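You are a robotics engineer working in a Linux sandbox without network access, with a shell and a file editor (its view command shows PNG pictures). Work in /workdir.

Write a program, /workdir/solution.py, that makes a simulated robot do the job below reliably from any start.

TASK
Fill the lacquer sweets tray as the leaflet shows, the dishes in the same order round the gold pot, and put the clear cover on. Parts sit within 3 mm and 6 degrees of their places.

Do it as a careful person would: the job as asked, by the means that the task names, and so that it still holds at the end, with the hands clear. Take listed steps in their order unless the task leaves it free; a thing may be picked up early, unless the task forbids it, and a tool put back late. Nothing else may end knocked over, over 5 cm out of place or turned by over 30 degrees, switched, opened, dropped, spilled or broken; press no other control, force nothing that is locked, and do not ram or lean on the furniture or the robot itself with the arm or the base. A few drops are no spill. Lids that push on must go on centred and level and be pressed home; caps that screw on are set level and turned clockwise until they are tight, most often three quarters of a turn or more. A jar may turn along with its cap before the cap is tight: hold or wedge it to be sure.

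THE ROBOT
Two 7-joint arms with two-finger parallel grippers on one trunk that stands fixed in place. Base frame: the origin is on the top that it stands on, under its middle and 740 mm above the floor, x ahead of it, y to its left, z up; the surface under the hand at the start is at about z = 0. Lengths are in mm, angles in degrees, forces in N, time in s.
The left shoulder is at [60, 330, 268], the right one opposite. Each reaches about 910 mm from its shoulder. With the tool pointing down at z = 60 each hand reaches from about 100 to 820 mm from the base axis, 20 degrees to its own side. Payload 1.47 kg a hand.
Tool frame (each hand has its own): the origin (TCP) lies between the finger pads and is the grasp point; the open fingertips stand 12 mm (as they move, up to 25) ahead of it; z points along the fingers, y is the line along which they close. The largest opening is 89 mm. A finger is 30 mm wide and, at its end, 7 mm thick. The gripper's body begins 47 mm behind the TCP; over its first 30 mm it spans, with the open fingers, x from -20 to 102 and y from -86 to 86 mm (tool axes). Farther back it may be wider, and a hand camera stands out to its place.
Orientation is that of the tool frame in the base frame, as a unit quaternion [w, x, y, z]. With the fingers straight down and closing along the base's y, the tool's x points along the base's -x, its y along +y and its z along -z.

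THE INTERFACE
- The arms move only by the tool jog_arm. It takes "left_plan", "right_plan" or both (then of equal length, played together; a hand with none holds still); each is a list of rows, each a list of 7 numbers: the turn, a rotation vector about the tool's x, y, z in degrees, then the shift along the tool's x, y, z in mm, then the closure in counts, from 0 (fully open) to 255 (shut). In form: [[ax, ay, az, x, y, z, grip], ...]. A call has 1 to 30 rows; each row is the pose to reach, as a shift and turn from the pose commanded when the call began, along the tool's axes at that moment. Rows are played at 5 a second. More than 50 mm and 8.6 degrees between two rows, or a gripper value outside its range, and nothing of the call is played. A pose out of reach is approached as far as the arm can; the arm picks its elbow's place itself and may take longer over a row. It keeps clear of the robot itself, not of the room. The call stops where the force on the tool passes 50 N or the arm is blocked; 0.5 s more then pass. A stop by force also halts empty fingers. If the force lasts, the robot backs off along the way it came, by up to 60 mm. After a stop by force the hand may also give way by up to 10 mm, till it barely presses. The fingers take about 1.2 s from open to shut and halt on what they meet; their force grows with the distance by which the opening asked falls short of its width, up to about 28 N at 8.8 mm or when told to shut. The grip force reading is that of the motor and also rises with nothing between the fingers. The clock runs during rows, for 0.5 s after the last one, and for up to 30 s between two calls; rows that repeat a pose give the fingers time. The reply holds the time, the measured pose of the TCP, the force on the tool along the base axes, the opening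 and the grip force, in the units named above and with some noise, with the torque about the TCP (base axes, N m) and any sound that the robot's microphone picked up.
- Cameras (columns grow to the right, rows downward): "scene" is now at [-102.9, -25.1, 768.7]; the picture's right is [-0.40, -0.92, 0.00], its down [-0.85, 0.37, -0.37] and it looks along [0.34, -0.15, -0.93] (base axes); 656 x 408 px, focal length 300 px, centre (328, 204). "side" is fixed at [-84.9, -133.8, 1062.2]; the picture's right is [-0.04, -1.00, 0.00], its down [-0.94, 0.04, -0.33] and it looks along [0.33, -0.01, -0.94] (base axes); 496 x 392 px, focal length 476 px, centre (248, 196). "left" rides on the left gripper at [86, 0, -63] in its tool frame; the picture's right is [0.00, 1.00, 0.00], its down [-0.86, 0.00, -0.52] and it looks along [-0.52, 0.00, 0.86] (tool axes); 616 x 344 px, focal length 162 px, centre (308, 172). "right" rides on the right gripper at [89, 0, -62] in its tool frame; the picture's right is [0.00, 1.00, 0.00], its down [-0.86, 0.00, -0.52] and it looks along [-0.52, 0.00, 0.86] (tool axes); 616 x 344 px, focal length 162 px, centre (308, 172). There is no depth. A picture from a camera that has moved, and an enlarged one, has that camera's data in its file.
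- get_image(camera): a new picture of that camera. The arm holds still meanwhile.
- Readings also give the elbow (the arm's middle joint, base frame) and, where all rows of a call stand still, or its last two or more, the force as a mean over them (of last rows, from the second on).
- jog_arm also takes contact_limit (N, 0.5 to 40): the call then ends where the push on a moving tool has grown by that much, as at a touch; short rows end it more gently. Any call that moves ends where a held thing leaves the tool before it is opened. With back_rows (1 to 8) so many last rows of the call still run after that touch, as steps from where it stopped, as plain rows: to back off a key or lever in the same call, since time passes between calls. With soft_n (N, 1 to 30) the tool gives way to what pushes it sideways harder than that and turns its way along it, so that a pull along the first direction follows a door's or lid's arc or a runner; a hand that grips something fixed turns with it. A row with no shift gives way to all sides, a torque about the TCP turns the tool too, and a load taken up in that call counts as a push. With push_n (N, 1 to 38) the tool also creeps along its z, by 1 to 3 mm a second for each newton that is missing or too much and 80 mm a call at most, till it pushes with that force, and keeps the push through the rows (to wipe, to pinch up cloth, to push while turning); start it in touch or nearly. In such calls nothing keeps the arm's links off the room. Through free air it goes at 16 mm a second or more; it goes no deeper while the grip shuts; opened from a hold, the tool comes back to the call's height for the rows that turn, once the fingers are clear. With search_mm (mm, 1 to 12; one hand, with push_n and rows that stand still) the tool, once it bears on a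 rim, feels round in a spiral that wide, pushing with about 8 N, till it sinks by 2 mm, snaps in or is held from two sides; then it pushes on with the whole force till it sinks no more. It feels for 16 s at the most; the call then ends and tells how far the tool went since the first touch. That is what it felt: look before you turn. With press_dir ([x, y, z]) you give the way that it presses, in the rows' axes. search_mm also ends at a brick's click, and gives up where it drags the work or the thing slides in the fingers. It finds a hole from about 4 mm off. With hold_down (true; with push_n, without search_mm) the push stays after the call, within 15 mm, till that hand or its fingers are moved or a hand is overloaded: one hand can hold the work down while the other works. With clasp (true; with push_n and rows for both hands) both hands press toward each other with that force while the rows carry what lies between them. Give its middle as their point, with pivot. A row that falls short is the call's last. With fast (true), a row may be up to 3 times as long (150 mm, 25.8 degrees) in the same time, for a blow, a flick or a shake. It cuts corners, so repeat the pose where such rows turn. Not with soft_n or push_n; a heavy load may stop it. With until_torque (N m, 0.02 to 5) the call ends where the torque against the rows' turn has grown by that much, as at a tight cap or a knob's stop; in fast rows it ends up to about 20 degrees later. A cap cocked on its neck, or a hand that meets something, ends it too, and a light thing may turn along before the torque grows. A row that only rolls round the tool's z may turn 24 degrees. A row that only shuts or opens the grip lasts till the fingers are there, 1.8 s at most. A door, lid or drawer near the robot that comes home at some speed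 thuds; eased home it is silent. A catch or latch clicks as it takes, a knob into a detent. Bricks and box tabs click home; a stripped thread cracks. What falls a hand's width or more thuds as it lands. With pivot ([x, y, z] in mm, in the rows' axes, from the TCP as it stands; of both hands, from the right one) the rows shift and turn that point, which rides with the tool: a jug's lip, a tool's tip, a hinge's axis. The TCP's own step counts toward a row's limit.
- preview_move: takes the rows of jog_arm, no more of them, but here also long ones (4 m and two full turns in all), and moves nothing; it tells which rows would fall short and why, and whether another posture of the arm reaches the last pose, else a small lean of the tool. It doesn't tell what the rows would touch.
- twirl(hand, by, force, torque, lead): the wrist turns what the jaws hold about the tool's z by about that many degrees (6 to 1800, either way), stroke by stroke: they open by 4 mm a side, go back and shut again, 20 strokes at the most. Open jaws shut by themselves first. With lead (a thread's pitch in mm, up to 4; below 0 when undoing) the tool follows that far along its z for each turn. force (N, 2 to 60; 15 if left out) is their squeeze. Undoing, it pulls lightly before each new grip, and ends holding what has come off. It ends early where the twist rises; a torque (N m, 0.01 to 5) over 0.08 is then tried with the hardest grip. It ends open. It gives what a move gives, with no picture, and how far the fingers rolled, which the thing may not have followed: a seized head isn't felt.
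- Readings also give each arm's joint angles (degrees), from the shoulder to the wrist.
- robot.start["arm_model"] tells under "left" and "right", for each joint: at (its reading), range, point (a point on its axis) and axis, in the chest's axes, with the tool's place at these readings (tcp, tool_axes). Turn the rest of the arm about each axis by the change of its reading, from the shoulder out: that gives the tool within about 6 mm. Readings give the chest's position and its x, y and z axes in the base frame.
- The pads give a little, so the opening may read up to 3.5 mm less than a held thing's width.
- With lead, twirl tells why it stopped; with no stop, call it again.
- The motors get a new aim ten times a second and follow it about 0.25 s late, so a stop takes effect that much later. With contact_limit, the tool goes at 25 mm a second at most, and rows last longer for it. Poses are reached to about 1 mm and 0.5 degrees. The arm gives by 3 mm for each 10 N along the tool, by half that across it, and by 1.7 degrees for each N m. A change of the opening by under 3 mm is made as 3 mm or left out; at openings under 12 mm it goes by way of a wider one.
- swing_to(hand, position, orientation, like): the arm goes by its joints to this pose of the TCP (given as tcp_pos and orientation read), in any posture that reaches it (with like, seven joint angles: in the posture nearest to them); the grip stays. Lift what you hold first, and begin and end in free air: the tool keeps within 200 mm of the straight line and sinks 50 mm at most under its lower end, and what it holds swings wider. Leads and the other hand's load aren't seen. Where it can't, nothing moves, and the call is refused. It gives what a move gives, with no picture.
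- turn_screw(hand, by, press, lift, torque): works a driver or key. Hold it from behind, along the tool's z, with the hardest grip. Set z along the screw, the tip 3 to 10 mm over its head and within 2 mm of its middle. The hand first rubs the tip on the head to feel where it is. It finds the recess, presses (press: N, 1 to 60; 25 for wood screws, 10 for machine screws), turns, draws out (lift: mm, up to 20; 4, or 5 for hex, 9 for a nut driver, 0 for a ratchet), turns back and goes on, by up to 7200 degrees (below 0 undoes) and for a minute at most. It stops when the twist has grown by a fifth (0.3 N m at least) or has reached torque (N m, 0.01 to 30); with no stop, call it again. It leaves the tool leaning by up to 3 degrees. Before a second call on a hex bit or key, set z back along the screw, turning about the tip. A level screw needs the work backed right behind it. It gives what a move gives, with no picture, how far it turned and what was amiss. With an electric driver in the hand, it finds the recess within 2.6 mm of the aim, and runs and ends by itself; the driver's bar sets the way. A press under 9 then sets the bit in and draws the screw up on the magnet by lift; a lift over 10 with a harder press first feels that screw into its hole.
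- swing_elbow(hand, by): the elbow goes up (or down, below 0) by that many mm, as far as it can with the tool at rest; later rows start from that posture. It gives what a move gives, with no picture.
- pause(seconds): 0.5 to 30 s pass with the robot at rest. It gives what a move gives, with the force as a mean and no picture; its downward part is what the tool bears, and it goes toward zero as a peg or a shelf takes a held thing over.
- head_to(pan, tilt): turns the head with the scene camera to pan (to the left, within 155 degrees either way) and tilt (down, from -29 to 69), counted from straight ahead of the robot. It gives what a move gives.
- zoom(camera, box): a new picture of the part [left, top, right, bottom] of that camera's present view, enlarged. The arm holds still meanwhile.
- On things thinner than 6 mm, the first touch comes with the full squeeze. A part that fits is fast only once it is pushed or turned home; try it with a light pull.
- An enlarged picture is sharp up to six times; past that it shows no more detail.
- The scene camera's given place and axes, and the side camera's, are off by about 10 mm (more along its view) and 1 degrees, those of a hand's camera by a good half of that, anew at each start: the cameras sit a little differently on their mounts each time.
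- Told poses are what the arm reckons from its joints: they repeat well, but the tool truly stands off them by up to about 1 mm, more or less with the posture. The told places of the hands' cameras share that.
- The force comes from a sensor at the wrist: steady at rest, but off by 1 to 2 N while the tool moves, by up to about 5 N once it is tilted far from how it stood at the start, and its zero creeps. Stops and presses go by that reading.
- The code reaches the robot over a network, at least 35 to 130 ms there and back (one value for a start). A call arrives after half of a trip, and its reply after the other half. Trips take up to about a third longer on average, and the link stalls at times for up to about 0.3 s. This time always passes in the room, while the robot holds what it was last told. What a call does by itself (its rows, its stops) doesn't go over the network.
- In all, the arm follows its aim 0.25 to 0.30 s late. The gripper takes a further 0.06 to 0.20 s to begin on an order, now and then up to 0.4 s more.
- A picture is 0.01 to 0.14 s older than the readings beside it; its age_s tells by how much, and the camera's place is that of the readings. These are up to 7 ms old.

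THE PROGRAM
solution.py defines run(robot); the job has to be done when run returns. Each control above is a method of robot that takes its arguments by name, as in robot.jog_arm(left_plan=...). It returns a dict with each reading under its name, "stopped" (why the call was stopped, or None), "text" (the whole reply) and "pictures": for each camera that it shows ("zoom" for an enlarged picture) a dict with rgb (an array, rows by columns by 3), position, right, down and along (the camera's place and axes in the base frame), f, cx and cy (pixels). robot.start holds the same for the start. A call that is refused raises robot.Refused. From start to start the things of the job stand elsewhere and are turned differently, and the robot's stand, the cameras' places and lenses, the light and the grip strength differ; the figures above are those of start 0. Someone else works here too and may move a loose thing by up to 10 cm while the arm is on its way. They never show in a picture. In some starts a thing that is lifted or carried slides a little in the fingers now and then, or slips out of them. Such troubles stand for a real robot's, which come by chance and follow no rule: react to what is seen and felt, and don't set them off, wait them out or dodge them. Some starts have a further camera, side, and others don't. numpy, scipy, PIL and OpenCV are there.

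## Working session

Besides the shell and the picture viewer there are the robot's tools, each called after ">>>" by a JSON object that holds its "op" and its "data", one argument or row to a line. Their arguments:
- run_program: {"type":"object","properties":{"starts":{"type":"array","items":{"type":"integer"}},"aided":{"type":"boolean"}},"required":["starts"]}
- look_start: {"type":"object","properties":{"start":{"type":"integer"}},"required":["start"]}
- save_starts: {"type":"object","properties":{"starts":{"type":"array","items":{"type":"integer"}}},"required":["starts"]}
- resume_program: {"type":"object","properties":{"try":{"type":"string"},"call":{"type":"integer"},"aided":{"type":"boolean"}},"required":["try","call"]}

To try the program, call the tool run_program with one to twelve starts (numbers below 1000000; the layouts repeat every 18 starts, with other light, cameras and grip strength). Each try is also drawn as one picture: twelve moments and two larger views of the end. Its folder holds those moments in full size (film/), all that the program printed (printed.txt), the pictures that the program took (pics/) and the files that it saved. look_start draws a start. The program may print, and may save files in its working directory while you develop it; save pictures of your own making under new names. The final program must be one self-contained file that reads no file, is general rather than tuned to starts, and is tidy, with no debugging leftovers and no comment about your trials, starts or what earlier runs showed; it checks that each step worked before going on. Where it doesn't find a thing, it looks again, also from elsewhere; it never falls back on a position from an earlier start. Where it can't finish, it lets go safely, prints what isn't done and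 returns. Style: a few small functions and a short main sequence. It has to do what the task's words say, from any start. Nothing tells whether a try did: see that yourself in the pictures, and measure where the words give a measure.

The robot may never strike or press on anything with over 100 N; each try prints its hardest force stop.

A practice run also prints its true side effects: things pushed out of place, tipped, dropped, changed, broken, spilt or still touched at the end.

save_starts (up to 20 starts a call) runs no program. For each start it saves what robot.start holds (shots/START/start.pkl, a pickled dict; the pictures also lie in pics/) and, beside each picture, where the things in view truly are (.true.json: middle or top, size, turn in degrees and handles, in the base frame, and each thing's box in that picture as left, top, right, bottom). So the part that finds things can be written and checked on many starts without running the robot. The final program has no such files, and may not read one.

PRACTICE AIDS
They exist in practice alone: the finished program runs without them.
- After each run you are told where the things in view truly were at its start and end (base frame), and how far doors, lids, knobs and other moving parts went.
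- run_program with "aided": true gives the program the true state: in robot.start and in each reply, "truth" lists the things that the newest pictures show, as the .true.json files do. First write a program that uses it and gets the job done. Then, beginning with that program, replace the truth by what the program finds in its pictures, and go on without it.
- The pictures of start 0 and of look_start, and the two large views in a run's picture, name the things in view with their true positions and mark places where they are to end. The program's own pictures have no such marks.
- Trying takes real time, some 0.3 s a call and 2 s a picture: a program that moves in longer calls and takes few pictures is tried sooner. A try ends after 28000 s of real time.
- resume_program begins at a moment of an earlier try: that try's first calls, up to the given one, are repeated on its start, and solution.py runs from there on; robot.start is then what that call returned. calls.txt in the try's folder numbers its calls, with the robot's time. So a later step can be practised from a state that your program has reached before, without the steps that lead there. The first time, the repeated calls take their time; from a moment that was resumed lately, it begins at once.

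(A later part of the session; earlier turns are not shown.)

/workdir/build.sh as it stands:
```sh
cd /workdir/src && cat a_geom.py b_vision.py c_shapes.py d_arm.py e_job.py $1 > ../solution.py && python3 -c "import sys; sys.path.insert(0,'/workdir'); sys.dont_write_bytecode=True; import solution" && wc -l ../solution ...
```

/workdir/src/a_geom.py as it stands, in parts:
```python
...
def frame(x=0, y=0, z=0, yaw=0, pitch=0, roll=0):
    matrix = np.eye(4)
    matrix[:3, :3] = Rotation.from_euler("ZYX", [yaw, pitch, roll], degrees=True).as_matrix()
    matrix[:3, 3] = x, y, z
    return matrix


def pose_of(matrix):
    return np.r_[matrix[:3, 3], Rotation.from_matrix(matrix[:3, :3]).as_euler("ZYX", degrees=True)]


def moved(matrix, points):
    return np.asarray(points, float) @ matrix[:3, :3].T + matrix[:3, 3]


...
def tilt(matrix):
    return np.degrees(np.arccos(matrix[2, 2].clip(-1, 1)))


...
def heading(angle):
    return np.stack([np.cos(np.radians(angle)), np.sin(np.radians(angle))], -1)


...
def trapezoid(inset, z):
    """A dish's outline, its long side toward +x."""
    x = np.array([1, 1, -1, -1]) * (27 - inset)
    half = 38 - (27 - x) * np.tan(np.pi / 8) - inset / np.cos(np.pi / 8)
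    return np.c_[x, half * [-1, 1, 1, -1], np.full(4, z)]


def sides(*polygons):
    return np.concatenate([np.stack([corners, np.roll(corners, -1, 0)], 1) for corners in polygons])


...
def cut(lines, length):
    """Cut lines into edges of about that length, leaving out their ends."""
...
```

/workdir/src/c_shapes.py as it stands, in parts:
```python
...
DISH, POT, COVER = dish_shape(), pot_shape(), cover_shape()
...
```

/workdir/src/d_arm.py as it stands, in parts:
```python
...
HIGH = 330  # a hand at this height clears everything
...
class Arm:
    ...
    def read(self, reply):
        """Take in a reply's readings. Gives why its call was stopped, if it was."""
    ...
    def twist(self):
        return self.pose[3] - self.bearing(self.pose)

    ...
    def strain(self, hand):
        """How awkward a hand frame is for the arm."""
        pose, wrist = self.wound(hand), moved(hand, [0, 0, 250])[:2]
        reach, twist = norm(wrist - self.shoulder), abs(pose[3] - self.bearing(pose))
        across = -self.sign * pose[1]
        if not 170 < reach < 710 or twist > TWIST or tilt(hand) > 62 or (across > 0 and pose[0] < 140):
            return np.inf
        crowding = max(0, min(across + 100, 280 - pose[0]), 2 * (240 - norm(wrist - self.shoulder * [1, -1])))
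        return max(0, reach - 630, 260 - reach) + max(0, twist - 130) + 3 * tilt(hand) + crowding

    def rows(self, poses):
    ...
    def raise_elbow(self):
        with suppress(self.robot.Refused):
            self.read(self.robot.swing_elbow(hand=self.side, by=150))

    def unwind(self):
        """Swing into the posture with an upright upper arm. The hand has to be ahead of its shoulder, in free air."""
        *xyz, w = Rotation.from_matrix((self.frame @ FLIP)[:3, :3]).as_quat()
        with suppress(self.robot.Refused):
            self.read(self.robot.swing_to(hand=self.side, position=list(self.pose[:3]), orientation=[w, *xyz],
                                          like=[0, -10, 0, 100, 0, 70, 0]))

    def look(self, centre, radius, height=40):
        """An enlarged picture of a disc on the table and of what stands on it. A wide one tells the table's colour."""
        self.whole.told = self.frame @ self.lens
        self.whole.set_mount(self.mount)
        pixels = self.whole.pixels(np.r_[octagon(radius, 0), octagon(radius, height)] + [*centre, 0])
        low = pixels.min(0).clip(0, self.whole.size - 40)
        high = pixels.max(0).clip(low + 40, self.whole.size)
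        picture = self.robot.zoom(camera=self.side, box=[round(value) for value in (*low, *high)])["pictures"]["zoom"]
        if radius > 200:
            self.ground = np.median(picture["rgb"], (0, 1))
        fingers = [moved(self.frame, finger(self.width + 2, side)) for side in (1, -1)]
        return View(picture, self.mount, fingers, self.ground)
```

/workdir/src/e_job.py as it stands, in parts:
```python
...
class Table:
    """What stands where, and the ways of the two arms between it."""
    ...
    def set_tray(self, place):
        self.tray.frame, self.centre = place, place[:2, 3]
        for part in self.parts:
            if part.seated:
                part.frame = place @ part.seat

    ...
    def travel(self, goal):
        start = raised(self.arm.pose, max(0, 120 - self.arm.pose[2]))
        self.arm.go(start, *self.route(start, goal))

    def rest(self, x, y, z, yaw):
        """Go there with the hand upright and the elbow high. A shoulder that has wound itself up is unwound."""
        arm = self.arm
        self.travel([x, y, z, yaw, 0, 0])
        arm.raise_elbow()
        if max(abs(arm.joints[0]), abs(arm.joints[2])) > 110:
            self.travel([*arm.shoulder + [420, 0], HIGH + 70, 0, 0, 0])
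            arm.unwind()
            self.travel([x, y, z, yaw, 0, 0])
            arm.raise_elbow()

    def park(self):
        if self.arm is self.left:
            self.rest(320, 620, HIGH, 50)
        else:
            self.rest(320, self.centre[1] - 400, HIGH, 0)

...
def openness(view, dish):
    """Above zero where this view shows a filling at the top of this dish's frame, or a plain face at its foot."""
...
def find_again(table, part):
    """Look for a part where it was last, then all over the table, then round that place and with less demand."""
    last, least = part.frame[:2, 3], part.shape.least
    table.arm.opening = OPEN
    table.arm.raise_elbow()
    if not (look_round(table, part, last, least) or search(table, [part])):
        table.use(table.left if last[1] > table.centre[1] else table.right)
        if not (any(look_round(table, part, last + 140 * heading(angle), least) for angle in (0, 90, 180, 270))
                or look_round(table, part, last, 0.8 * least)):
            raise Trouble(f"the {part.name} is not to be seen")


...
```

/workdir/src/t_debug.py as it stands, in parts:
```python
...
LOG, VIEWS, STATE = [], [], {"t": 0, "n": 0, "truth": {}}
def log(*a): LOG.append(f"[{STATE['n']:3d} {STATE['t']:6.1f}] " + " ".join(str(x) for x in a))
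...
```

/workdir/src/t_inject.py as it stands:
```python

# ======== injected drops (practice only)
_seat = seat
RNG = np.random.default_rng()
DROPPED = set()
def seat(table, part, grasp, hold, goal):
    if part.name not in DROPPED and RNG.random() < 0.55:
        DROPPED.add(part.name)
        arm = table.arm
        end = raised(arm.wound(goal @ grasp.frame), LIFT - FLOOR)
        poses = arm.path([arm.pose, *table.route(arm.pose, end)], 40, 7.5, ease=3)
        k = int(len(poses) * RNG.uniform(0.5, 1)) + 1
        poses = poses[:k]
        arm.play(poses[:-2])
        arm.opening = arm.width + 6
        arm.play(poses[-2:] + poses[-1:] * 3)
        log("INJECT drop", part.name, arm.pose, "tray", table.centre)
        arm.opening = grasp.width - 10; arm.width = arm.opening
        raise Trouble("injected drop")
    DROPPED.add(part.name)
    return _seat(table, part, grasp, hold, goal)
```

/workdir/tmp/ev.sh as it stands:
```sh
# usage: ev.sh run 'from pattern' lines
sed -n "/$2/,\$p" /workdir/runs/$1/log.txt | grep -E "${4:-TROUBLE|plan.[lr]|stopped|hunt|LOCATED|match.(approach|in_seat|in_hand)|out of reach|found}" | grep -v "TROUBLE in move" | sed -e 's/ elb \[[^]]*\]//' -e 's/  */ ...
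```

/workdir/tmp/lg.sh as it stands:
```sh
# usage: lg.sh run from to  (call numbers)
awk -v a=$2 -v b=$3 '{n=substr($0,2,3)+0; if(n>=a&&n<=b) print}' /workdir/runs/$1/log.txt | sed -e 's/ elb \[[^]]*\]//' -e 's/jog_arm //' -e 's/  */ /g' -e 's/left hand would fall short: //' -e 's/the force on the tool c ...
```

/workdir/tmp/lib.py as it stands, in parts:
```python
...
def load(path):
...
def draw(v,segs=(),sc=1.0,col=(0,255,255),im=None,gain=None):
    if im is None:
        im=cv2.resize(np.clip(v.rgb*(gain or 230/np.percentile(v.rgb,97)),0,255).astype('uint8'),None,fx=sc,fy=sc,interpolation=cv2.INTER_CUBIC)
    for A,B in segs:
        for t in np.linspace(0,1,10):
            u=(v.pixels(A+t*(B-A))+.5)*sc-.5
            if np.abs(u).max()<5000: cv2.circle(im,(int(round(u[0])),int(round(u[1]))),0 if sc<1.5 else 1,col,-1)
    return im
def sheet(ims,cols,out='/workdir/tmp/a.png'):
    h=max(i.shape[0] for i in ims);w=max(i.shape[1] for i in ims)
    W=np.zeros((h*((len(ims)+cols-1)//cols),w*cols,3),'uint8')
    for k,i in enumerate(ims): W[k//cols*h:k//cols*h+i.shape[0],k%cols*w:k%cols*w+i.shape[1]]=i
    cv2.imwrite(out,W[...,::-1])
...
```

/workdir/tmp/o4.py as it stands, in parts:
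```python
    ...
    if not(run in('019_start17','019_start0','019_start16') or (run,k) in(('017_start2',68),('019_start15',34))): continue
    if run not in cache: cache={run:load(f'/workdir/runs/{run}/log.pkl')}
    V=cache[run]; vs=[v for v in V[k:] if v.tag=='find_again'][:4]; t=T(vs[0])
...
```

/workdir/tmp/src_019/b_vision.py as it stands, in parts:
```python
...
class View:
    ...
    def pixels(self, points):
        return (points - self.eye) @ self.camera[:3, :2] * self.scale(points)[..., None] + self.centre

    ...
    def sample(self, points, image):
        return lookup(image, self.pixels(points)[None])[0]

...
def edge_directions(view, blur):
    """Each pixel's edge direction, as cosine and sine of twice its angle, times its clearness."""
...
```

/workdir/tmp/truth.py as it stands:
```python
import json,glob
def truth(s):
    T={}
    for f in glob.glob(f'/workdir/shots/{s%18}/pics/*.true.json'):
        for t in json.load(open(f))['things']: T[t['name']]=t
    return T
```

```bash
cd /workdir; sh tmp/ev.sh 022_start13 'INJECT' 120 'INJECT|TROUBLE|plan.[lr]|LOCATED|SEAT|found' 150
```

```text
[ 62 166.3] INJECT drop orange dish [ 279.9 -223.1 130. 35.3 0.2 0.1] tray [ 259.4 -196.6]
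[ 73 192.9] LOCATED orange dish [ 232.4 -221. 48.8 -61.6 0.8 175.3] tilt 175 score 0.78
[ 81 219.9] plan left 10 tilts 25 52 from [ 232.4 -221. 48.8 -61.6 0.8 175.3] to [ 375. 103.5 35.6 -149.4 -21.1 -111.5]
[ 87 232.8] TROUBLE in in_hand it has slid in the fingers
[ 87 232.8] TROUBLE in pick it has slid in the fingers
[ 99 263.7] LOCATED orange dish [ 231.6 -221.1 47.6 -61.6 1. -179.9] tilt 179 score 0.78
[107 289.8] plan right 9 tilts 12 59 from [ 231.6 -221.1 47.6 -61.6 1. -179.9] to [ 375. 103.6 35.6 -29.4 -21.1 -111.5]
[130 347.8] LOCATED orange dish [371.7 97.8 23.7 -42.7 -22.5 -88.2] tilt 88 score 0.65
[143 392.3] plan left 58 tilts 2 55 from [371.7 97.8 23.7 -42.7 -22.5 -88.2] to [ 425. -296.4 14.2 -176.2 -12.7 -32.9]
[166 448.3] LOCATED orange dish [ 422.8 -301.6 0. 178.6 0. 0. ] tilt 0 score 0.77
[172 468.8] plan right 0 tilts 0 0 from [ 422.8 -301.6 0. 178.6 0. 0. ] to [ 295.2 -259.3 6. -60.5 -0. 0. ]
[189 499.6] SEAT orange dish True
[192 504.7] plan right 0 tilts 0 0 from [236.1 51.4 -0. 68.8 -0. -0. ] to [ 240.2 -266.4 6. -105.4 0. 0. ]
[197 516.5] TROUBLE in pick it is not between the fingers
[209 546.3] LOCATED green dish [173.3 -6.5 0. 67.3 0. 0. ] tilt 0 score 0.63
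[212 557.9] plan right 4 tilts 0 0 from [173.3 -6.5 0. 67.3 0. 0. ] to [ 240.2 -266.4 6. -105.4 0. 0. ]
[230 591.2] SEAT green dish False
[240 619.8] LOCATED green dish [ 236. -264. 4. -106.1 0.5 -7.8] tilt 8 score 0.69
[243 632.2] plan right 1 tilts 20 12 from [ 236. -264. 4. -106.1 0.5 -7.8] to [ 240. -265.6 6. -105.3 0. 0. ]
[260 658.2] SEAT green dish True
[263 664.5] plan right 5 tilts 12 12 from [251.5 194.3 -0. 2.8 -0. 0. ] to [ 196.2 -232.1 6. -150.3 0. 0. ]
[273 689.6] INJECT drop white dish [ 250.9 -228. 133.3 119.3 12.3 -0.1] tray [ 258.7 -196.4]
[285 719.0] LOCATED white dish [ 255. -178.5 46.2 176.4 -5. 163.6] tilt 163 score 0.83
[295 755.8] plan right 14 tilts 6 52 from [ 255. -178.5 46.2 176.4 -5. 163.6] to [275. 103.5 35.6 149.4 -21.1 111.5]
[317 810.1] LOCATED white dish [269. 95. 24. 160.2 -21.9 89.4] tilt 89 score 0.61
[331 855.7] plan left 38 tilts 1 55 from [269. 95. 24. 160.2 -21.9 89.4] to [375. 103.5 14.2 116.2 -12.7 32.9]
[352 903.3] LOCATED white dish [379. 103.3 0. 122. 0. 0. ] tilt 0 score 0.69
[355 914.8] plan left 0 tilts 0 0 from [379. 103.3 0. 122. 0. 0. ] to [ 198.1 -231.4 6. -150.5 0. 0. ]
[372 945.6] SEAT white dish True
[372 945.6] >> plan red dish
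[378 964.6] plan right 4 tilts 0 0 from [ 499.9 119.3 -0. -125.2 0. -0. ] to [ 190.6 -176.9 6. 164.1 0. 0. ]
[387 986.4] INJECT drop red dish [ 279.8 -147.6 130.5 81.3 -0.1 -0.2] tray [ 259.8 -196.6]
[398 1012.5] LOCATED red dish [ 305.6 -54.7 24.4 -172.3 -22. 88.4] tilt 89 score 0.71
[398 1012.5] >> plan red dish
[405 1035.7] >> plan red dish
[408 1042.6] plan left 39 tilts 2 55 from [ 305.6 -54.7 24.4 -172.3 -22. 88.4] to [ 275. 153.4 14.2 -123.8 -12.7 32.9]
[429 1090.7] LOCATED red dish [ 268.9 157.8 0. -117.9 0. 0. ] tilt 0 score 0.72
[429 1090.7] >> plan red dish
[432 1103.3] plan left 0 tilts 0 0 from [ 268.9 157.8 0. -117.9 0. 0. ] to [ 189.6 -179.8 6. 164.2 0. 0. ]
[449 1130.3] SEAT red dish True
[455 1149.0] plan right 4 tilts 0 0 from [390.1 210.5 -0. 78.6 -0. 0. ] to [ 224.8 -133.9 6. 119.1 0. 0. ]
[472 1178.1] SEAT purple dish True
[478 1191.8] plan left 5 tilts 12 12 from [111.1 152.9 -0. 53.6 -0. -0. ] to [ 278.1 -128.1 6. 74.4 0. -0. ]
[487 1208.8] INJECT drop yellow dish [280.2 78.5 133.3 -32.3 12. -0.1] tray [ 258.7 -197.4]
[498 1233.4] LOCATED yellow dish [230.7 77.2 0. 64.2 0. 0. ] tilt 0 score 0.66
[501 1245.2] plan left 4 tilts 0 0 from [230.7 77.2 0. 64.2 0. 0. ] to [ 276.8 -127.4 6. 73.6 0. -0. ]
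[518 1271.5] SEAT yellow dish True
[521 1275.9] plan left 4 tilts 0 0 from [ 372.9 -5.2 -0. -176.3 0. 0. ] to [ 321.3 -160.7 6. 29.2 -0. -0. ]
[530 1296.9] INJECT drop pink dish [280.1 -87.4 129.8 12.3 0.3 -0.2] tray [ 258.5 -195.9]
[542 1325.4] LOCATED pink dish [240. 79.4 0. 43.9 0. 0. ] tilt 0 score 0.6
[545 1337.9] plan left 4 tilts 0 0 from [240. 79.4 0. 43.9 0. 0. ] to [ 321.1 -161.4 6. 29.1 -0. -0. ]
[564 1365.3] SEAT pink dish True
[567 1370.2] plan left 4 tilts 0 0 from [455.2 -12.5 -0. 7.3 -0. 0. ] to [ 328.3 -215.4 6. -15.9 -0. 0. ]
[584 1398.0] SEAT blue dish True
[587 1405.1] plan left 24 tilts 0 0 from [527.4 268.9 0. -8.3 0. 0. ] to [ 259.9 -195.7 6. -105.8 0. 0. ]
[607 1439.5] SEAT pot True
[613 1456.8] plan right 4 tilts 0 0 from [ 234.3 -513.2 -0. 6.4 -0. 0. ] to [ 260. -196.8 16. 29.1 -0. -0. ]
[622 1476.1] INJECT drop cover [ 280.2 -342.2 169.1 63.9 0.1 0.1] tray [ 260. -196.8]
[634 1508.2] LOCATED cover [ 293.9 -368.1 23. -166.9 1.1 -12. ] tilt 12 score 0.67
[637 1522.8] plan right 24 tilts 12 0 from [ 293.9 -368.1 23. -166.9 1.1 -12. ] to [ 260.2 -195.9 16. 164.3 0. -0. ]
[654 1551.4] SEAT cover True
```

```bash
cd /workdir/src; python3 - <<'E'
def sub(f,a,b):
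    s=open(f).read(); assert s.count(a)==1,(f,a,s.count(a)); open(f,'w').write(s.replace(a,b))
f='e_job.py'
s=open(f).read()
a=s.index('    def rest(self'); b=s.index('    def park(self')
s=s[:a]+'''    def unwind(self):
        """If the shoulder or the wrist has wound itself up, swing the arm back, high above everything."""
        if self.arm.wound_up():
            spot = [*self.arm.shoulder + [420, 0], HIGH + 70]
            self.travel([*spot, self.arm.twist(), 0, 0])
            self.arm.swing(spot)

    def rest(self, x, y, z, yaw):
        """Go there with the hand upright, the elbow high and the arm not wound up."""
        for _ in range(2):
            self.unwind()
            self.travel([x, y, z, yaw, 0, 0])
            self.arm.raise_elbow()
            if not self.arm.wound_up():
                return

'''+s[b:]
open(f,'w').write(s)
sub(f,'''    table.arm.raise_elbow()
    if not (look_round''','''    table.arm.raise_elbow()
    table.unwind()
    if not (look_round''')
f='d_arm.py'
s=open(f).read()
a=s.index('    def unwind(self'); b=s.index('    def look(self')
s=s[:a]+'''    def wound_up(self):
        return np.abs(self.joints[:5:2]).max() > 110

    def swing(self, spot):
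        """Go by the joints to a spot ahead of the shoulder, with the upper arm and the hand upright."""
        with suppress(self.robot.Refused):
            self.read(self.robot.swing_to(hand=self.side, position=spot, orientation=[0, 0, 1, 0], like=[0, -10, 0, 100, 0, 90, 0]))

'''+s[b:]
open(f,'w').write(s)
E
python3 -c "
exec(open('/workdir/src/a_geom.py').read())
print(Rotation.from_matrix((frame()@frame(roll=180))[:3,:3]).as_quat(), Rotation.from_quat([0,1,0,0]).as_matrix())"
cat > t_res.py <<'E'

def _run(robot):
    robot.start["arm_model"] = robot.start.get("arm_model") or pickle.load(open("/workdir/shots/4/start.pkl", "rb"))["arm_model"]
    pics = pickle.load(open("/workdir/shots/4/start.pkl", "rb"))["pictures"]
    robot.start["pictures"] = pics
    table = Table(robot); table.centre = np.array([267., -108])
    print(table.arm.pose, table.arm.joints)
    table.unwind()
    print(table.arm.pose, table.arm.joints)
    table.rest(280, 100, 200, -40)
    print(table.arm.pose, table.arm.joints); print("\n".join(l[:250] for l in LOG))
E
ls /workdir/shots
```

```text
[1.000000e+00 0.000000e+00 0.000000e+00 6.123234e-17] [[-1.  0.  0.]
 [ 0.  1.  0.]
 [ 0.  0. -1.]]
0
1
10
11
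12
13
14
15
16
17
2
3
4
5
6
7
8
9
```

```bash
cd /workdir/src; sed -i 's/orientation=\[0, 0, 1, 0\]/orientation=[0, 1, 0, 0]/' d_arm.py; sh ../build.sh "t_debug.py t_res.py"; sed -n '115,120p' ../runs/022_start4/calls.txt | cut -c1-150
```

```text
1207 ../solution.py
115 284.8 s jog_arm
116 286.8 s jog_arm
117 288.3 s swing_elbow
118 294.2 s jog_arm
119 294.4 s zoom
120 298.0 s jog_arm
```

>>> {"op": "resume_program", "data": {
  "try": "022_start4",
  "call": 117
}}

```text
start 4: the program ran to its end; ended at 297 s after 2 calls; force stops 0; side effects: none; picture: runs/023_start4/film.png
truly, at the start (base frame, mm): lacquer sweets tray middle [267.0, -108.0, 13.0], turned -150.0 degrees; red date dish middle [68.0, 118.0, 18.0], turned 165.0 degrees; white melon seed dish middle [165.0, 280.0, 18.0], turned -28.0 degrees; green pumpkin seed dish middle [468.0, 268.0, 18.0], turned -169.0 degrees; orange kumquat dish middle [253.0, 104.0, 18.0], turned 12.0 degrees; blue lotus seed dish middle [446.0, 129.0, 18.0], turned -10.0 degrees; pink peanut dish middle [341.0, 143.0, 18.0], turned 178.0 degrees; yellow walnut dish middle [306.0, 365.0, 18.0], turned -83.0 degrees; purple raisin dish middle [360.0, 274.0, 18.0], turned -84.0 degrees; gold candy pot middle [611.0, 361.0, 28.0], turned -162.0 degrees; clear cover middle [437.0, -435.0, 37.0], turned -61.0 degrees; leaflet middle [608.0, -20.0, 133.0], turned -87.0 degrees; battery candle middle [380.0, 435.0, 37.0], turned 90.0 degrees; brass thumb nut middle [260.0, 455.0, 9.0], turned 90.0 degrees
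truly, at the end (base frame, mm): lacquer sweets tray middle [267.0, -108.0, 13.0], turned -150.0 degrees; red date dish middle [68.0, 118.0, 18.0], turned 165.0 degrees; white melon seed dish middle [165.0, 280.0, 18.0], turned -28.0 degrees; green pumpkin seed dish middle [421.0, 24.0, 18.0], turned -59.0 degrees; orange kumquat dish middle [232.0, -45.0, 24.0], turned 120.0 degrees; blue lotus seed dish middle [446.0, 129.0, 18.0], turned -10.0 degrees; pink peanut dish middle [336.0, 149.0, 18.0], turned -176.0 degrees; yellow walnut dish middle [306.0, 365.0, 18.0], turned -83.0 degrees; purple raisin dish middle [360.0, 274.0, 18.0], turned -84.0 degrees; gold candy pot middle [611.0, 361.0, 28.0], turned -162.0 degrees; clear cover middle [437.0, -435.0, 37.0], turned -61.0 degrees; battery candle middle [380.0, 435.0, 37.0], turned 90.0 degrees; brass thumb nut middle [260.0, 455.0, 9.0], turned 90.0 degrees
[ 401.4   57.9  113.4 -150.1    0.2   55. ] [116.7, -46.3, -97.2, 144.6, -173.4, 8.5, 23.5]
py(robot))
         ~~~~^^^^^^^^^^^^
  File "solution.py", line 1204, in _run
    table.unwind()
    ~~~~~~~~~~~~^^
  File "solution.py", line 648, in unwind
    self.travel([*spot, self.arm.twist(), 0, 0])
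    ~~~~~~~~~~~^^^^^^^^^^^^^^^^^^^^^^^^^^^^^^^^^
  File "solution.py", line 642, in travel
    self.arm.go(start, *self.route(start, goal))
    ~~~~~~~~~~~^^^^^^^^^^^^^^^^^^^^^^^^^^^^^^^^^
  File "solution.py", line 556, in go
    raise Trouble(f"the {self.side} arm did not get to its goal: {stopped or 'out of reach'}")
<run_path>.Trouble: the left arm did not get to its goal: out of reach

sim 296.9 calls 2 cpu 0 relays 0
```

```bash
cd /workdir; cut -c1-420 runs/023_start4/log.txt | head -5
```

```text
[  1  296.0] jog_arm left 30 tcp [434.9, 330.8, 399.7] w 88.7 F [-0.5, -0.3, -0.6] elb [177.0, 313.0, 540.8] J [-161, -14, 154, 73, -174, -95, 63]  left hand out of reach, approached as far as the arm can: row 30 (row 30: joint 5, 6 at its end (1 is at the shoulder); short by 6.0 mm and 0.0 degrees)
[  2  296.9] jog_arm left 2 tcp [444.8, 329.4, 398.7] w 88.7 F [-0.5, -0.2, -0.4] elb [185.1, 317.1, 538.1] J [-167, -15, 162, 70, -176, -95, 64]  left hand out of reach, approached as far as the arm can: row 1 (row 1: joint 5, 6 at its end (1 is at the shoulder); short by 22.0 mm and 0.0 degrees)
[  2  296.9] Traceback (most recent call last):
  File "solution.py", line 1193, in run
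    try: _run(Spy(robot))
```

```bash
cd /workdir/src; python3 - <<'E'
def sub(f,a,b):
    s=open(f).read(); assert s.count(a)==1,(f,a,s.count(a)); open(f,'w').write(s.replace(a,b))
sub('e_job.py','''            self.travel([*spot, self.arm.twist(), 0, 0])
            self.arm.swing(spot)
''','''            with suppress(Trouble):  # a wound-up arm may end short of it
                self.travel([*spot, self.arm.twist(), 0, 0])
            if self.arm.pose[2] > HIGH:
                self.arm.swing(spot)
''')
E
cat > t_res.py <<'E'

def _run(robot):
    st = pickle.load(open("/workdir/shots/4/start.pkl", "rb"))
    robot.start["arm_model"] = st["arm_model"]; robot.start["pictures"] = st["pictures"]
    table = Table(robot); table.centre = np.array([267., -108])
    try:
        table.unwind()
        table.rest(280, 100, 200, -40)
    finally: print("\n".join(l[:250] for l in LOG))
E
sh ../build.sh "t_debug.py t_res.py"
```

```text
1207 ../solution.py
```

>>> {"op": "resume_program", "data": {
  "try": "022_start4",
  "call": 117
}}

```text
start 4: the program ran to its end; ended at 309 s after 5 calls; force stops 0; side effects: none; picture: runs/024_start4/film.png
truly, at the start (base frame, mm): lacquer sweets tray middle [267.0, -108.0, 13.0], turned -150.0 degrees; red date dish middle [68.0, 118.0, 18.0], turned 165.0 degrees; white melon seed dish middle [165.0, 280.0, 18.0], turned -28.0 degrees; green pumpkin seed dish middle [468.0, 268.0, 18.0], turned -169.0 degrees; orange kumquat dish middle [253.0, 104.0, 18.0], turned 12.0 degrees; blue lotus seed dish middle [446.0, 129.0, 18.0], turned -10.0 degrees; pink peanut dish middle [341.0, 143.0, 18.0], turned 178.0 degrees; yellow walnut dish middle [306.0, 365.0, 18.0], turned -83.0 degrees; purple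 raisin dish middle [360.0, 274.0, 18.0], turned -84.0 degrees; gold candy pot middle [611.0, 361.0, 28.0], turned -162.0 degrees; clear cover middle [437.0, -435.0, 37.0], turned -61.0 degrees; leaflet middle [608.0, -20.0, 133.0], turned -87.0 degrees; battery candle middle [380.0, 435.0, 37.0], turned 90.0 degrees; brass thumb nut middle [260.0, 455.0, 9.0], turned 90.0 degrees
truly, at the end (base frame, mm): lacquer sweets tray middle [267.0, -108.0, 13.0], turned -150.0 degrees; red date dish middle [68.0, 118.0, 18.0], turned 165.0 degrees; white melon seed dish middle [165.0, 280.0, 18.0], turned -28.0 degrees; green pumpkin seed dish middle [421.0, 24.0, 18.0], turned -59.0 degrees; orange kumquat dish middle [232.0, -45.0, 24.0], turned 120.0 degrees; blue lotus seed dish middle [446.0, 129.0, 18.0], turned -10.0 degrees; pink peanut dish middle [336.0, 149.0, 18.0], turned -176.0 degrees; yellow walnut dish middle [306.0, 365.0, 18.0], turned -83.0 degrees; purple raisin dish middle [360.0, 274.0, 18.0], turned -84.0 degrees; gold candy pot middle [611.0, 361.0, 28.0], turned -162.0 degrees; clear cover middle [437.0, -435.0, 37.0], turned -61.0 degrees; leaflet middle [608.0, -20.0, 133.0], turned -87.0 degrees; battery candle middle [380.0, 435.0, 37.0], turned 90.0 degrees; brass thumb nut middle [260.0, 455.0, 9.0], turned 90.0 degrees
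[  1  296.0] jog_arm left 30 tcp [434.9, 330.8, 399.7] w 88.7 F [-0.5, -0.3, -0.6] elb [177.0, 313.0, 540.8] J [-161, -14, 154, 73, -174, -95, 63]  left hand out of reach, approached as far as the arm can: row 30 (row 30: joint 5, 6 at its end (1 is 
[  2  296.9] jog_arm left 2 tcp [444.8, 329.4, 398.7] w 88.7 F [-0.5, -0.2, -0.4] elb [185.1, 317.1, 538.1] J [-167, -15, 162, 70, -176, -95, 64]  left hand out of reach, approached as far as the arm can: row 1 (row 1: joint 5, 6 at its end (1 is at 
[  3  303.3] swing_to left 0 tcp [480.1, 329.5, 400.1] w 88.7 F [-0.4, -0.2, -0.5] elb [62.9, 331.0, 566.0] J [1, -10, -1, 99, 0, 91, 0] 
[  4  308.0] jog_arm left 20 tcp [279.1, 100.8, 200.7] w 88.7 F [-0.6, -0.1, -0.4] elb [-53.9, 347.1, 543.0] J [20, -32, 24, 148, 14, 62, -6] 
[  5  309.1] swing_elbow left 0 tcp [278.9, 100.8, 199.9] w 88.7 F [-0.6, -0.1, -0.5] elb [-29.9, 373.0, 547.9] J [32, -30, 13, 149, 7, 60, 0]  left hand out of reach, approached as far as the arm can: row 1
sim 309.1 calls 5 cpu 0 relays 0
```

```bash
cd /workdir/src; python3 - <<'E'
def sub(f,a,b):
    s=open(f).read(); assert s.count(a)==1,(f,a,s.count(a)); open(f,'w').write(s.replace(a,b))
sub('d_arm.py','''        return max(0, reach - 630, 260 - reach) + max(0, twist - 130) + 3 * tilt(hand) + crowding
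''','''        straight_wrist = 2 * max(0, norm(pose[:2] - self.shoulder) - reach - 90)
        return max(0, reach - 630, 260 - reach) + max(0, twist - 130) + 3 * tilt(hand) + crowding + straight_wrist
''')
sub('t_inject.py','''    DROPPED.add(part.name)
    return _seat''','''    DROPPED.add(part.name)
    if RNG.random() < 0.35:
        c = frame(*table.centre); shift = RNG.uniform(15, 100) * heading(RNG.uniform(90, 270))
        D = frame(*shift) @ c @ frame(yaw=RNG.uniform(-12, 12)) @ inv(c)
        log("INJECT tray", pose_of(table.tray.frame), "->", pose_of(D @ table.tray.frame))
        table.set_tray(D @ table.tray.frame); goal = D @ goal
    return _seat''')
sub('t_inject.py','< 0.55','< 0.3')
E
sh ../build.sh "t_debug.py t_inject.py"
```

```text
1225 ../solution.py
```

>>> {"op": "run_program", "data": {
  "starts": [4,7]
}}

```text
start 4: the program ran to its end; ended at 1653 s after 729 calls; force stops 0; side effects: none; picture: runs/025_start4/film.png
truly, at the start (base frame, mm): lacquer sweets tray middle [267.0, -108.0, 13.0], turned -150.0 degrees; red date dish middle [68.0, 118.0, 18.0], turned 165.0 degrees; white melon seed dish middle [165.0, 280.0, 18.0], turned -28.0 degrees; green pumpkin seed dish middle [468.0, 268.0, 18.0], turned -169.0 degrees; orange kumquat dish middle [253.0, 104.0, 18.0], turned 12.0 degrees; blue lotus seed dish middle [446.0, 129.0, 18.0], turned -10.0 degrees; pink peanut dish middle [341.0, 143.0, 18.0], turned 178.0 degrees; yellow walnut dish middle [306.0, 365.0, 18.0], turned -83.0 degrees; purple raisin dish middle [360.0, 274.0, 18.0], turned -84.0 degrees; gold candy pot middle [611.0, 361.0, 28.0], turned -162.0 degrees; clear cover middle [437.0, -435.0, 37.0], turned -61.0 degrees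; leaflet middle [608.0, -20.0, 133.0], turned -87.0 degrees; battery candle middle [380.0, 435.0, 37.0], turned 90.0 degrees; brass thumb nut middle [260.0, 455.0, 9.0], turned 90.0 degrees
truly, at the end (base frame, mm): lacquer sweets tray middle [267.0, -108.0, 13.0], turned -150.0 degrees; red date dish middle [337.0, -128.0, 24.0], turned -15.0 degrees; white melon seed dish middle [331.0, -73.0, 24.0], turned 30.0 degrees; green pumpkin seed dish middle [287.0, -39.0, 24.0], turned 75.0 degrees; orange kumquat dish middle [233.0, -44.0, 24.0], turned 120.0 degrees; blue lotus seed dish middle [198.0, -88.0, 24.0], turned 164.0 degrees; pink peanut dish middle [205.0, -145.0, 24.0], turned -150.0 degrees; yellow walnut dish middle [249.0, -178.0, 24.0], turned -106.0 degrees; purple raisin dish middle [302.0, -171.0, 24.0], turned -61.0 degrees; gold candy pot middle [267.0, -109.0, 34.0], turned 164.0 degrees; clear cover middle [268.0, -108.0, 53.0], turned 74.0 degrees; brass thumb nut middle [260.0, 650.0, 9.0], turned 90.0 degrees; brass thumb nut middle [260.0, 585.0, 9.0], turned 90.0 degrees; lantern roof middle [405.0, 580.0, 30.0], turned -95.0 degrees; brass thumb nut middle [260.0, 520.0, 9.0], turned 90.0 degrees; battery candle middle [380.0, 435.0, 37.0], turned 90.0 degrees
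The green dish: it is not between the fingers. Looking for it again.
The green dish: injected drop. Looking for it again.
The white dish: injected drop. Looking for it again.
The purple dish: injected drop. Looking for it again.
The blue dish: injected drop. Looking for it again.
The cover: injected drop. Looking for it again.
The cover: it does not show in its seat. Looking for it again.
sim 1653.0 calls 729 cpu 129 relays 7

start 7: the program ran to its end; ended at 1191 s after 502 calls; force stops 0; side effects: none; picture: runs/025_start7/film.png
truly, at the start (base frame, mm): lacquer sweets tray middle [320.0, -174.0, 13.0], turned -95.0 degrees; red date dish middle [348.0, 202.0, 18.0], turned 117.0 degrees; white melon seed dish middle [93.0, -96.0, 18.0], turned -74.0 degrees; green pumpkin seed dish middle [523.0, 184.0, 18.0], turned 24.0 degrees; orange kumquat dish middle [215.0, 3.0, 18.0], turned -13.0 degrees; blue lotus seed dish middle [447.0, 63.0, 18.0], turned -11.0 degrees; pink peanut dish middle [347.0, 8.0, 18.0], turned 7.0 degrees; yellow walnut dish middle [194.0, 108.0, 18.0], turned -166.0 degrees; purple raisin dish middle [102.0, 132.0, 18.0], turned 167.0 degrees; gold candy pot middle [464.0, 287.0, 28.0], turned 179.0 degrees; clear cover middle [285.0, -492.0, 37.0], turned -112.0 degrees; leaflet middle [612.0, -153.0, 133.0], turned -91.0 degrees; battery candle middle [380.0, 335.0, 37.0], turned 90.0 degrees
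truly, at the end (base frame, mm): lacquer sweets tray middle [320.0, -174.0, 13.0], turned -95.0 degrees; red date dish middle [249.0, -167.0, 24.0], turned 175.0 degrees; white melon seed dish middle [266.0, -220.0, 24.0], turned -140.0 degrees; green pumpkin seed dish middle [314.0, -245.0, 24.0], turned -95.0 degrees; orange kumquat dish middle [367.0, -229.0, 24.0], turned -50.0 degrees; blue lotus seed dish middle [392.0, -181.0, 24.0], turned -5.0 degrees; pink peanut dish middle [377.0, -128.0, 24.0], turned 40.0 degrees; yellow walnut dish middle [326.0, -102.0, 24.0], turned 85.0 degrees; purple raisin dish middle [275.0, -118.0, 24.0], turned 130.0 degrees; gold candy pot middle [308.0, -28.0, 40.0], turned -151.0 degrees; clear cover middle [285.0, -492.0, 37.0], turned -112.0 degrees; lantern base middle [330.0, 700.0, 76.0], turned -90.0 degrees; brass thumb nut middle [260.0, 550.0, 9.0], turned 90.0 degrees; brass thumb nut middle [260.0, 485.0, 9.0], turned 90.0 degrees; lantern roof middle [405.0, 480.0, 30.0], turned -95.0 degrees; leaflet middle [614.0, 680.0, 133.0], turned -90.0 degrees
The orange dish: it is not between the fingers. Looking for it again.
The orange dish: injected drop. Looking for it again.
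The pot: injected drop. Looking for it again.
The pot: no arm can take it. Looking for it again.
The pot: no arm can take it. Looking for it again.
The pot: no arm can take it. Looking for it again.
The pot: no arm can take it. Looking for it again.
The pot: no arm can take it. Looking for it again.
The pot: no arm can take it. Looking for it again.
The pot: no arm can take it. Looking for it again.
The pot: no arm can take it. Looking for it again.
The pot: no arm can take it. Looking for it again.
The pot: no arm can take it. Looking for it again.
The pot: no arm can take it. Looking for it again.
The pot: no arm can take it. Looking for it again.
The pot: no arm can take it. Looking for it again.
Not in place: pot, cover (the pot does not get into the tray)
sim 1190.7 calls 502 cpu 200 relays 1
```

```bash
cd /workdir; sh tmp/ev.sh 025_start4 'INJECT' 150 'INJECT|TROUBLE|plan.[lr]|LOCATED|follow_tray|SEAT.*False|found|swing_to|detect' 130 | grep -v "tilts 0 0"; echo; sh tmp/ev.sh 025_start7 'INJECT' 26 'INJECT|TROUBLE|LOCATED|follow_tray|SEAT.*False|found|swing_to|detect' 130; grep -A14 "INJECT drop pot" runs/025_start7/log.txt | grep "look [0-9]"
```

```text
[107 266.2] INJECT drop green dish [ 280.3 143.4 130.5 -138.8 0.1 -0.1] tray [ 267.3 -108.7]
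[118 288.6] LOCATED green dish [294.7 205.1 0. 115.4 0. 0. ] tilt 0 score 0.62
[145 346.9] LOCATED green dish [199.3 91.7 0. 59.4 0. 0. ] tilt 0 score 0.63
[211 431.8] plan right 25 tilts 12 12 from [167.2 280.4 -0. -27.9 -0. 0. ] to [425. -8.9 0. 180. 0. 0. ]
[235 496.8] LOCATED white dish [425.6 -9.8 0. 179.9 0. 0. ] tilt 0 score 0.7
[248 536.0] INJECT drop white dish [304.9 -73.6 130.6 119. 0.1 0.1] tray [ 266.6 -108.5]
[260 562.5] LOCATED white dish [ 283.6 -140. 49. -40.2 -10.1 179.6] tilt 170 score 0.79
[269 591.1] plan left 10 tilts 23 52 from [ 283.6 -140. 49. -40.2 -10.1 179.6] to [ 200. 116.7 35.6 90.6 -21.1 -111.5]
[291 643.3] LOCATED white dish [278. -23.6 30.4 74.6 4.3 19.3] tilt 20 score 0.5
[294 654.3] detect ['DISH'] [(0.85, 308, 366, -81), (0.85, 232, -46, 117), (0.81, 352, 142, 180), (0.74, 72, 118, 162), (0.74, 284
[294 654.3] detect ['POT'] [(0.44, 224, -38, 27), (0.42, 288, -34, 18), (0.42, 76, 126, 18)]
[294 654.3] detect ['COVER'] [(0.2, 284, 414, 27), (0.18, 284, 466, 0), (0.18, 256, -10, 27)]
[294 654.3] found [('yellow dish', ([308.3, 365.6, -82.7])), ('pink dish', ([350.7, 141.8, 177.7])), ('red dish', ([ 70. , 119.9, 
[297 659.2] detect ['DISH'] [(0.76, 308, 367, -81), (0.75, 448, 131, -9), (0.72, 352, 143, 180), (0.66, 364, 275, -90), (0.61, 288
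[297 659.2] detect ['POT'] [(0.45, 312, 355, 9), (0.44, 612, 359, 18), (0.4, 460, 135, 36)]
[297 659.2] detect ['COVER'] [(0.22, 324, 415, 9), (0.18, 424, 259, 9), (0.18, 428, 391, 18)]
[297 659.2] found [('yellow dish', ([309.3, 365.7, -82.9])), ('blue dish', ([447.6, 130.1, -10.4])), ('pink dish', ([351.7, 142.6,
[302 671.5] detect ['DISH'] [(0.82, 262, -191, -108), (0.8, 310, -183, -63), (0.78, 222, -163, -153), (0.7, 342, -147, -18), (0.44
[302 671.5] detect ['POT'] [(0.43, 258, -199, 27), (0.42, 210, -167, 0), (0.39, 310, -195, 36)]
[302 671.5] detect ['COVER'] [(0.36, 438, -435, 27), (0.25, 234, -151, 18), (0.23, 278, -139, 9)]
[302 671.5] found [('cover', ([ 436.4, -435.5, 25. ]))]
[307 680.9] detect ['DISH'] [(0.85, 308, 365, -81), (0.74, 352, 145, 180), (0.7, 360, 277, -90), (0.41, 84, 149, -45), (0.38, -8, 
[307 680.9] detect ['POT'] [(0.41, 84, 141, 36), (0.33, 312, 353, 9), (0.3, 368, 281, 18)]
[307 680.9] detect ['COVER'] [(0.29, 280, 613, 0), (0.25, 280, 557, 0), (0.25, 280, 449, 9)]
[307 680.9] found [('yellow dish', ([307.4, 365.9, -82.5])), ('pink dish', ([350.1, 143.3, 177.7])), ('purple dish', ([360.8, 274.
[310 688.4] detect ['DISH'] [(0.82, 309, 365, -81), (0.8, 449, 129, -9), (0.73, 353, 141, 180), (0.72, 361, 273, -81), (0.45, 285,
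[310 688.4] detect ['POT'] [(0.47, 613, 361, 27), (0.42, 357, 153, 18), (0.42, 313, 353, 9)]
[310 688.4] detect ['COVER'] [(0.21, 437, 389, 0), (0.21, 329, 417, 18), (0.2, 369, 141, 9)]
[310 688.4] found [('yellow dish', ([309. , 365.3, -82.9])), ('blue dish', ([447.2, 129.8, -10.5])), ('pink dish', ([351. , 142.5,
[316 703.1] detect ['DISH'] [(0.67, 272, -193, -108), (0.65, 320, -181, -63), (0.59, 236, -169, -144), (0.51, 572, -237, 144), (0.
[316 703.1] detect ['POT'] [(0.45, 328, -189, 27), (0.39, 260, -197, 18), (0.29, 216, -169, 36)]
[316 703.1] detect ['COVER'] [(0.5, 436, -433, 27), (0.2, 372, -205, 18), (0.16, 268, -193, 27)]
[316 703.1] found [('cover', ([ 436.1, -433.7, 29.1]))]
[321 717.0] detect ['DISH'] [(0.84, 232, -47, 117), (0.78, 284, -39, 72), (0.78, 352, 141, 180), (0.78, 72, 117, 162), (0.68, 308,
[321 717.0] detect ['POT'] [(0.43, 272, -107, 36), (0.39, 288, -31, 9), (0.37, 224, -31, 27)]
[321 717.0] detect ['COVER'] [(0.49, 264, -111, 27), (0.17, 232, -43, 0), (0.16, 340, 101, 18)]
[321 717.0] found [('pink dish', ([351.4, 141.3, 177.5])), ('red dish', ([ 70.6, 118.3, 164.3]))]
[326 730.4] detect ['DISH'] [(0.3, -31, -655, 153), (0.28, 285, -839, -27), (0.28, 177, -635, -90), (0.27, 505, -635, -90), (0.27,
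[326 730.4] detect ['POT'] [(0.2, 485, -479, 0), (0.19, 93, -339, 27), (0.17, 245, -647, 0)]
[326 730.4] detect ['COVER'] [(0.38, 437, -435, 36), (0.14, 33, -595, 27), (0.12, 329, -795, 0)]
[326 730.4] found [('cover', ([ 436.8, -436.2, 35.3]))]
[329 737.3] detect ['DISH'] [(0.85, 230, -44, 117), (0.83, 70, 120, 162), (0.52, 202, -80, 162), (0.52, 222, -140, -153), (0.48, 2
[329 737.3] detect ['POT'] [(0.34, 70, 104, 36), (0.3, 226, -40, 27), (0.29, 270, -108, 36)]
[329 737.3] detect ['COVER'] [(0.31, 262, -108, 27), (0.19, -50, -32, 9), (0.18, 94, 88, 27)]
[329 737.3] found [('red dish', ([ 69.2, 119.9, 164.4]))]
[334 750.8] detect ['DISH'] [(0.8, 230, -48, 117), (0.75, 70, 120, 162), (0.58, 198, -80, 171), (0.54, -154, 168, 81), (0.46, -102
[334 750.8] detect ['POT'] [(0.39, 226, -36, 27), (0.38, -154, 168, 18), (0.33, 78, 124, 18)]
[334 750.8] detect ['COVER'] [(0.24, 262, -116, 36), (0.22, -86, 156, 27), (0.2, -38, 168, 36)]
[334 750.8] found [('red dish', ([ 71.2, 119.2, 165.2]))]
[342 771.2] LOCATED white dish [213.4 119.2 24.2 86.4 -22.2 -89.7] tilt 90 score 0.6
[348 788.1] plan left 59 tilts 0 55 from [213.4 119.2 24.2 86.4 -22.2 -89.7] to [250. 191.6 14.2 3.8 -12.7 -32.9]
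[369 836.3] LOCATED white dish [249.2 196.9 0. -2.2 0. 0. ] tilt 0 score 0.68
[389 875.7] >> plan red dish
[422 940.4] INJECT drop purple dish [279.5 87.8 130.2 15.6 -0.4 0.2] tray [ 267.6 -108.5]
[434 967.1] LOCATED purple dish [272.2 78.9 0. -61.3 0. 0. ] tilt 0 score 0.66
[517 1131.4] INJECT drop blue dish [198.4 -88.3 130.4 74.2 0.2 -0. ] tray [ 267.4 -109.1]
[529 1155.2] LOCATED blue dish [ 255.1 -131. 33.4 52.3 -87.9 -167.9] tilt 92 score 0.7
[537 1183.8] plan left 32 tilts 2 55 from [ 255.1 -131. 33.4 52.3 -87.9 -167.9] to [ 300. 141.4 15.5 -120. -35. 0. ]
[559 1231.1] LOCATED blue dish [ 308.3 150. 33.6 -118.2 -0.1 175.7] tilt 176 score 0.63
[565 1249.8] plan left 10 tilts 24 52 from [ 308.3 150. 33.6 -118.2 -0.1 175.7] to [ 300. 240.9 35.6 150.6 -21.1 -111.5]
[580 1288.8] swing_to left 0 tcp [479.9, 329.8, 400.6] w 88.7 F [0.9, 0.0, -0.4]  
[589 1312.6] LOCATED blue dish [304.9 248.8 23.9 141.6 -22.2 -90.2] tilt 90 score 0.63
[595 1332.8] plan left 59 tilts 0 55 from [304.9 248.8 23.9 141.6 -22.2 -90.2] to [350. 115.9 14.2 3.8 -12.7 -32.9]
[617 1380.6] LOCATED blue dish [351.1 116.5 0. -2.6 0. 0. ] tilt 0 score 0.73
[623 1409.7] swing_to right 0 tcp [479.9, -330.4, 400.8] w 88.7 F [1.1, 1.3, 1.2]  
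[683 1538.1] INJECT drop cover [ 279.8 -131.8 172.6 157.2 0.1 0.1] tray [ 267.4 -108.8]
[695 1567.0] LOCATED cover [ 275.1 -175. 29.2 146. -10.3 -11.4] tilt 15 score 0.72
[698 1581.5] plan right 29 tilts 3 12 from [ 275.1 -175. 29.2 146. -10.3 -11.4] to [ 267.3 -108.5 16. -151.3 -0. 0. ]
[715 1609.3] SEAT cover False
[725 1634.5] LOCATED cover [ 268.1 -108. 16. -106.5 0. 0. ] tilt 0 score 0.81

[ 83 199.8] INJECT drop orange dish [ 344.7 -244. 123.9 -28.2 -0.1 0.3] tray [ 319.4 -174.1]
[ 94 221.2] LOCATED orange dish [ 359.3 -243.8 44.9 -43.3 67.1 -89.1] tilt 90 score 0.72
[125 301.8] LOCATED orange dish [ 306.3 101.6 0. -176.7 0. 0. ] tilt 0 score 0.71
[135 326.6] INJECT tray [ 318.7 -174.6 -0. -50.4 -0. -0. ] -> [ 251.5 -187.3 -0. -47.9 -0. -0. ]
[137 332.4] >> follow_tray
[139 334.9] detect [] [(0.73, 322, -173, -51), (0.17, 350, -309, -63), (0.16, 254, -185, -30)]
[175 405.3] swing_to left 0 tcp [479.4, 330.2, 400.1] w 65.9 F [0.1, 0.0, -0.3]  
[249 536.3] INJECT tray [ 319.8 -174.3 -0. -50.4 0. -0. ] -> [ 308.4 -152.3 -0. -50.1 0. -0. ]
[251 541.8] >> follow_tray
[253 544.2] detect [] [(0.72, 318, -170, -50), (0.21, 386, -58, -59), (0.17, 374, -106, -47)]
[273 574.0] INJECT tray [ 320.3 -173.2 0. -50.6 -0. -0. ] -> [ 311.6 -251.9 0. -40.5 -0. -0. ]
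[275 577.4] >> follow_tray
[277 581.0] detect [] [(0.47, 322, -174, -53), (0.16, 306, -266, -53), (0.16, 382, -250, -53)]
[319 654.5] INJECT drop pot [ 320.9 -57.6 146.9 -173.5 -0.1 -0. ] tray [ 320.8 -172.8]
[330 675.9] LOCATED pot [294.7 -3.3 40.4 29.3 0.1 90. ] tilt 90 score 0.54
[343 714.3] LOCATED pot [294.3 -3.5 40.5 28.8 45.2 89.3] tilt 89 score 0.51
[356 752.2] LOCATED pot [ 294.3 -3.6 40.6 -150.6 -0.2 -89.5] tilt 90 score 0.51
[369 790.5] LOCATED pot [294.2 -3.5 40.5 28.9 45.3 89.2] tilt 89 score 0.5
[382 828.4] LOCATED pot [294.3 -3.7 40.6 28.8 45.2 89.2] tilt 89 score 0.5
[395 866.4] LOCATED pot [294.1 -3.5 40. 29. 45.3 89.3] tilt 90 score 0.51
[408 904.7] LOCATED pot [294.3 -3.6 40.5 28.9 45.1 89.4] tilt 90 score 0.51
[421 943.0] LOCATED pot [294.4 -3.6 40.5 28.9 45.2 89.2] tilt 89 score 0.5
[434 980.6] LOCATED pot [294.5 -3.6 40.5 28.9 45.2 89.3] tilt 90 score 0.51
[447 1018.4] LOCATED pot [294.4 -3.5 40.7 28.8 45.1 89.3] tilt 90 score 0.5
[460 1056.0] LOCATED pot [294.3 -3.5 40.3 28.9 45.1 89.4] tilt 90 score 0.51
[473 1095.1] LOCATED pot [294.4 -3.6 40.5 28.8 45.2 89.2] tilt 89 score 0.51
[324  662.3] look 88
[326  667.2] look 89
[328  671.6] look 90
```

```bash
cd /workdir/tmp; sh lg.sh 025_start4 518 545 150 | grep -E "look [0-9]|hunt|hold"; cat > o5.py <<'E'
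from lib import *
run=sys.argv[1]; V=load(f'/workdir/runs/{run}/log.pkl'); k=int(sys.argv[2]); p=frame(*map(float,sys.argv[3:9]))
ims=[]
for v in V[k:k+4]:
    sight = moved(inv(p), v.eye) - [0, 0, 18]; facing=sight[2]/norm(sight)
    face = moved(p, cut(sides(*[trapezoid(inset, 36 * (facing > 0)) for inset in (11, 15, 19)]), 2)[:, 0])
    print(round(facing,2), v.sample(face, norm(edge_directions(v, 0.5), axis=2)).mean(), openness(v,p))
    im=draw(v,moved(p,DISH.edges),sc=3); c=((v.pixels(moved(p,[0,0,18]))+.5)*3).astype(int); ims.append(im[max(0,c[1]-170):c[1]+170,max(0,c[0]-170):c[0]+170])
sheet(ims,4)
E
k=$(sh lg.sh 025_start4 518 530 150 | grep -m1 -oE "look [0-9]+" | cut -d' ' -f2); python3 o5.py 025_start4 $k 255.1 -131. 33.4 52.3 -87.9 -167.9
```

```text
[523 1143.8] look 124
[525 1147.6] look 125
[527 1151.4] look 126
[529 1155.2] look 127
[529 1155.2] hunt [ 253.2 -128.8 33.4 -22.9 -84.7 -93.6] tilt 90 score 0.67 open [-0.01, 0.01, 0.02, 0.01]
[529 1155.2] hunt [271. -97.9 32.7 87.2 -88.6 -21.7] tilt 89 score 0.7 open [0.01, -0.0, -0.01, -0.01]
[534 1176.5] look 128
[539 1187.2] look 129
[543 1194.0] look 130
[543 1194.0] hold [32.4 0.8 18.5 89.5 -0.4 90.4]
-0.18 0.8761603 -0.012413422086491535
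0.1 0.8765467 0.003535043661130444
0.36 0.5514625 0.013691995154025504
0.3 0.5735105 0.009932350666141863
```

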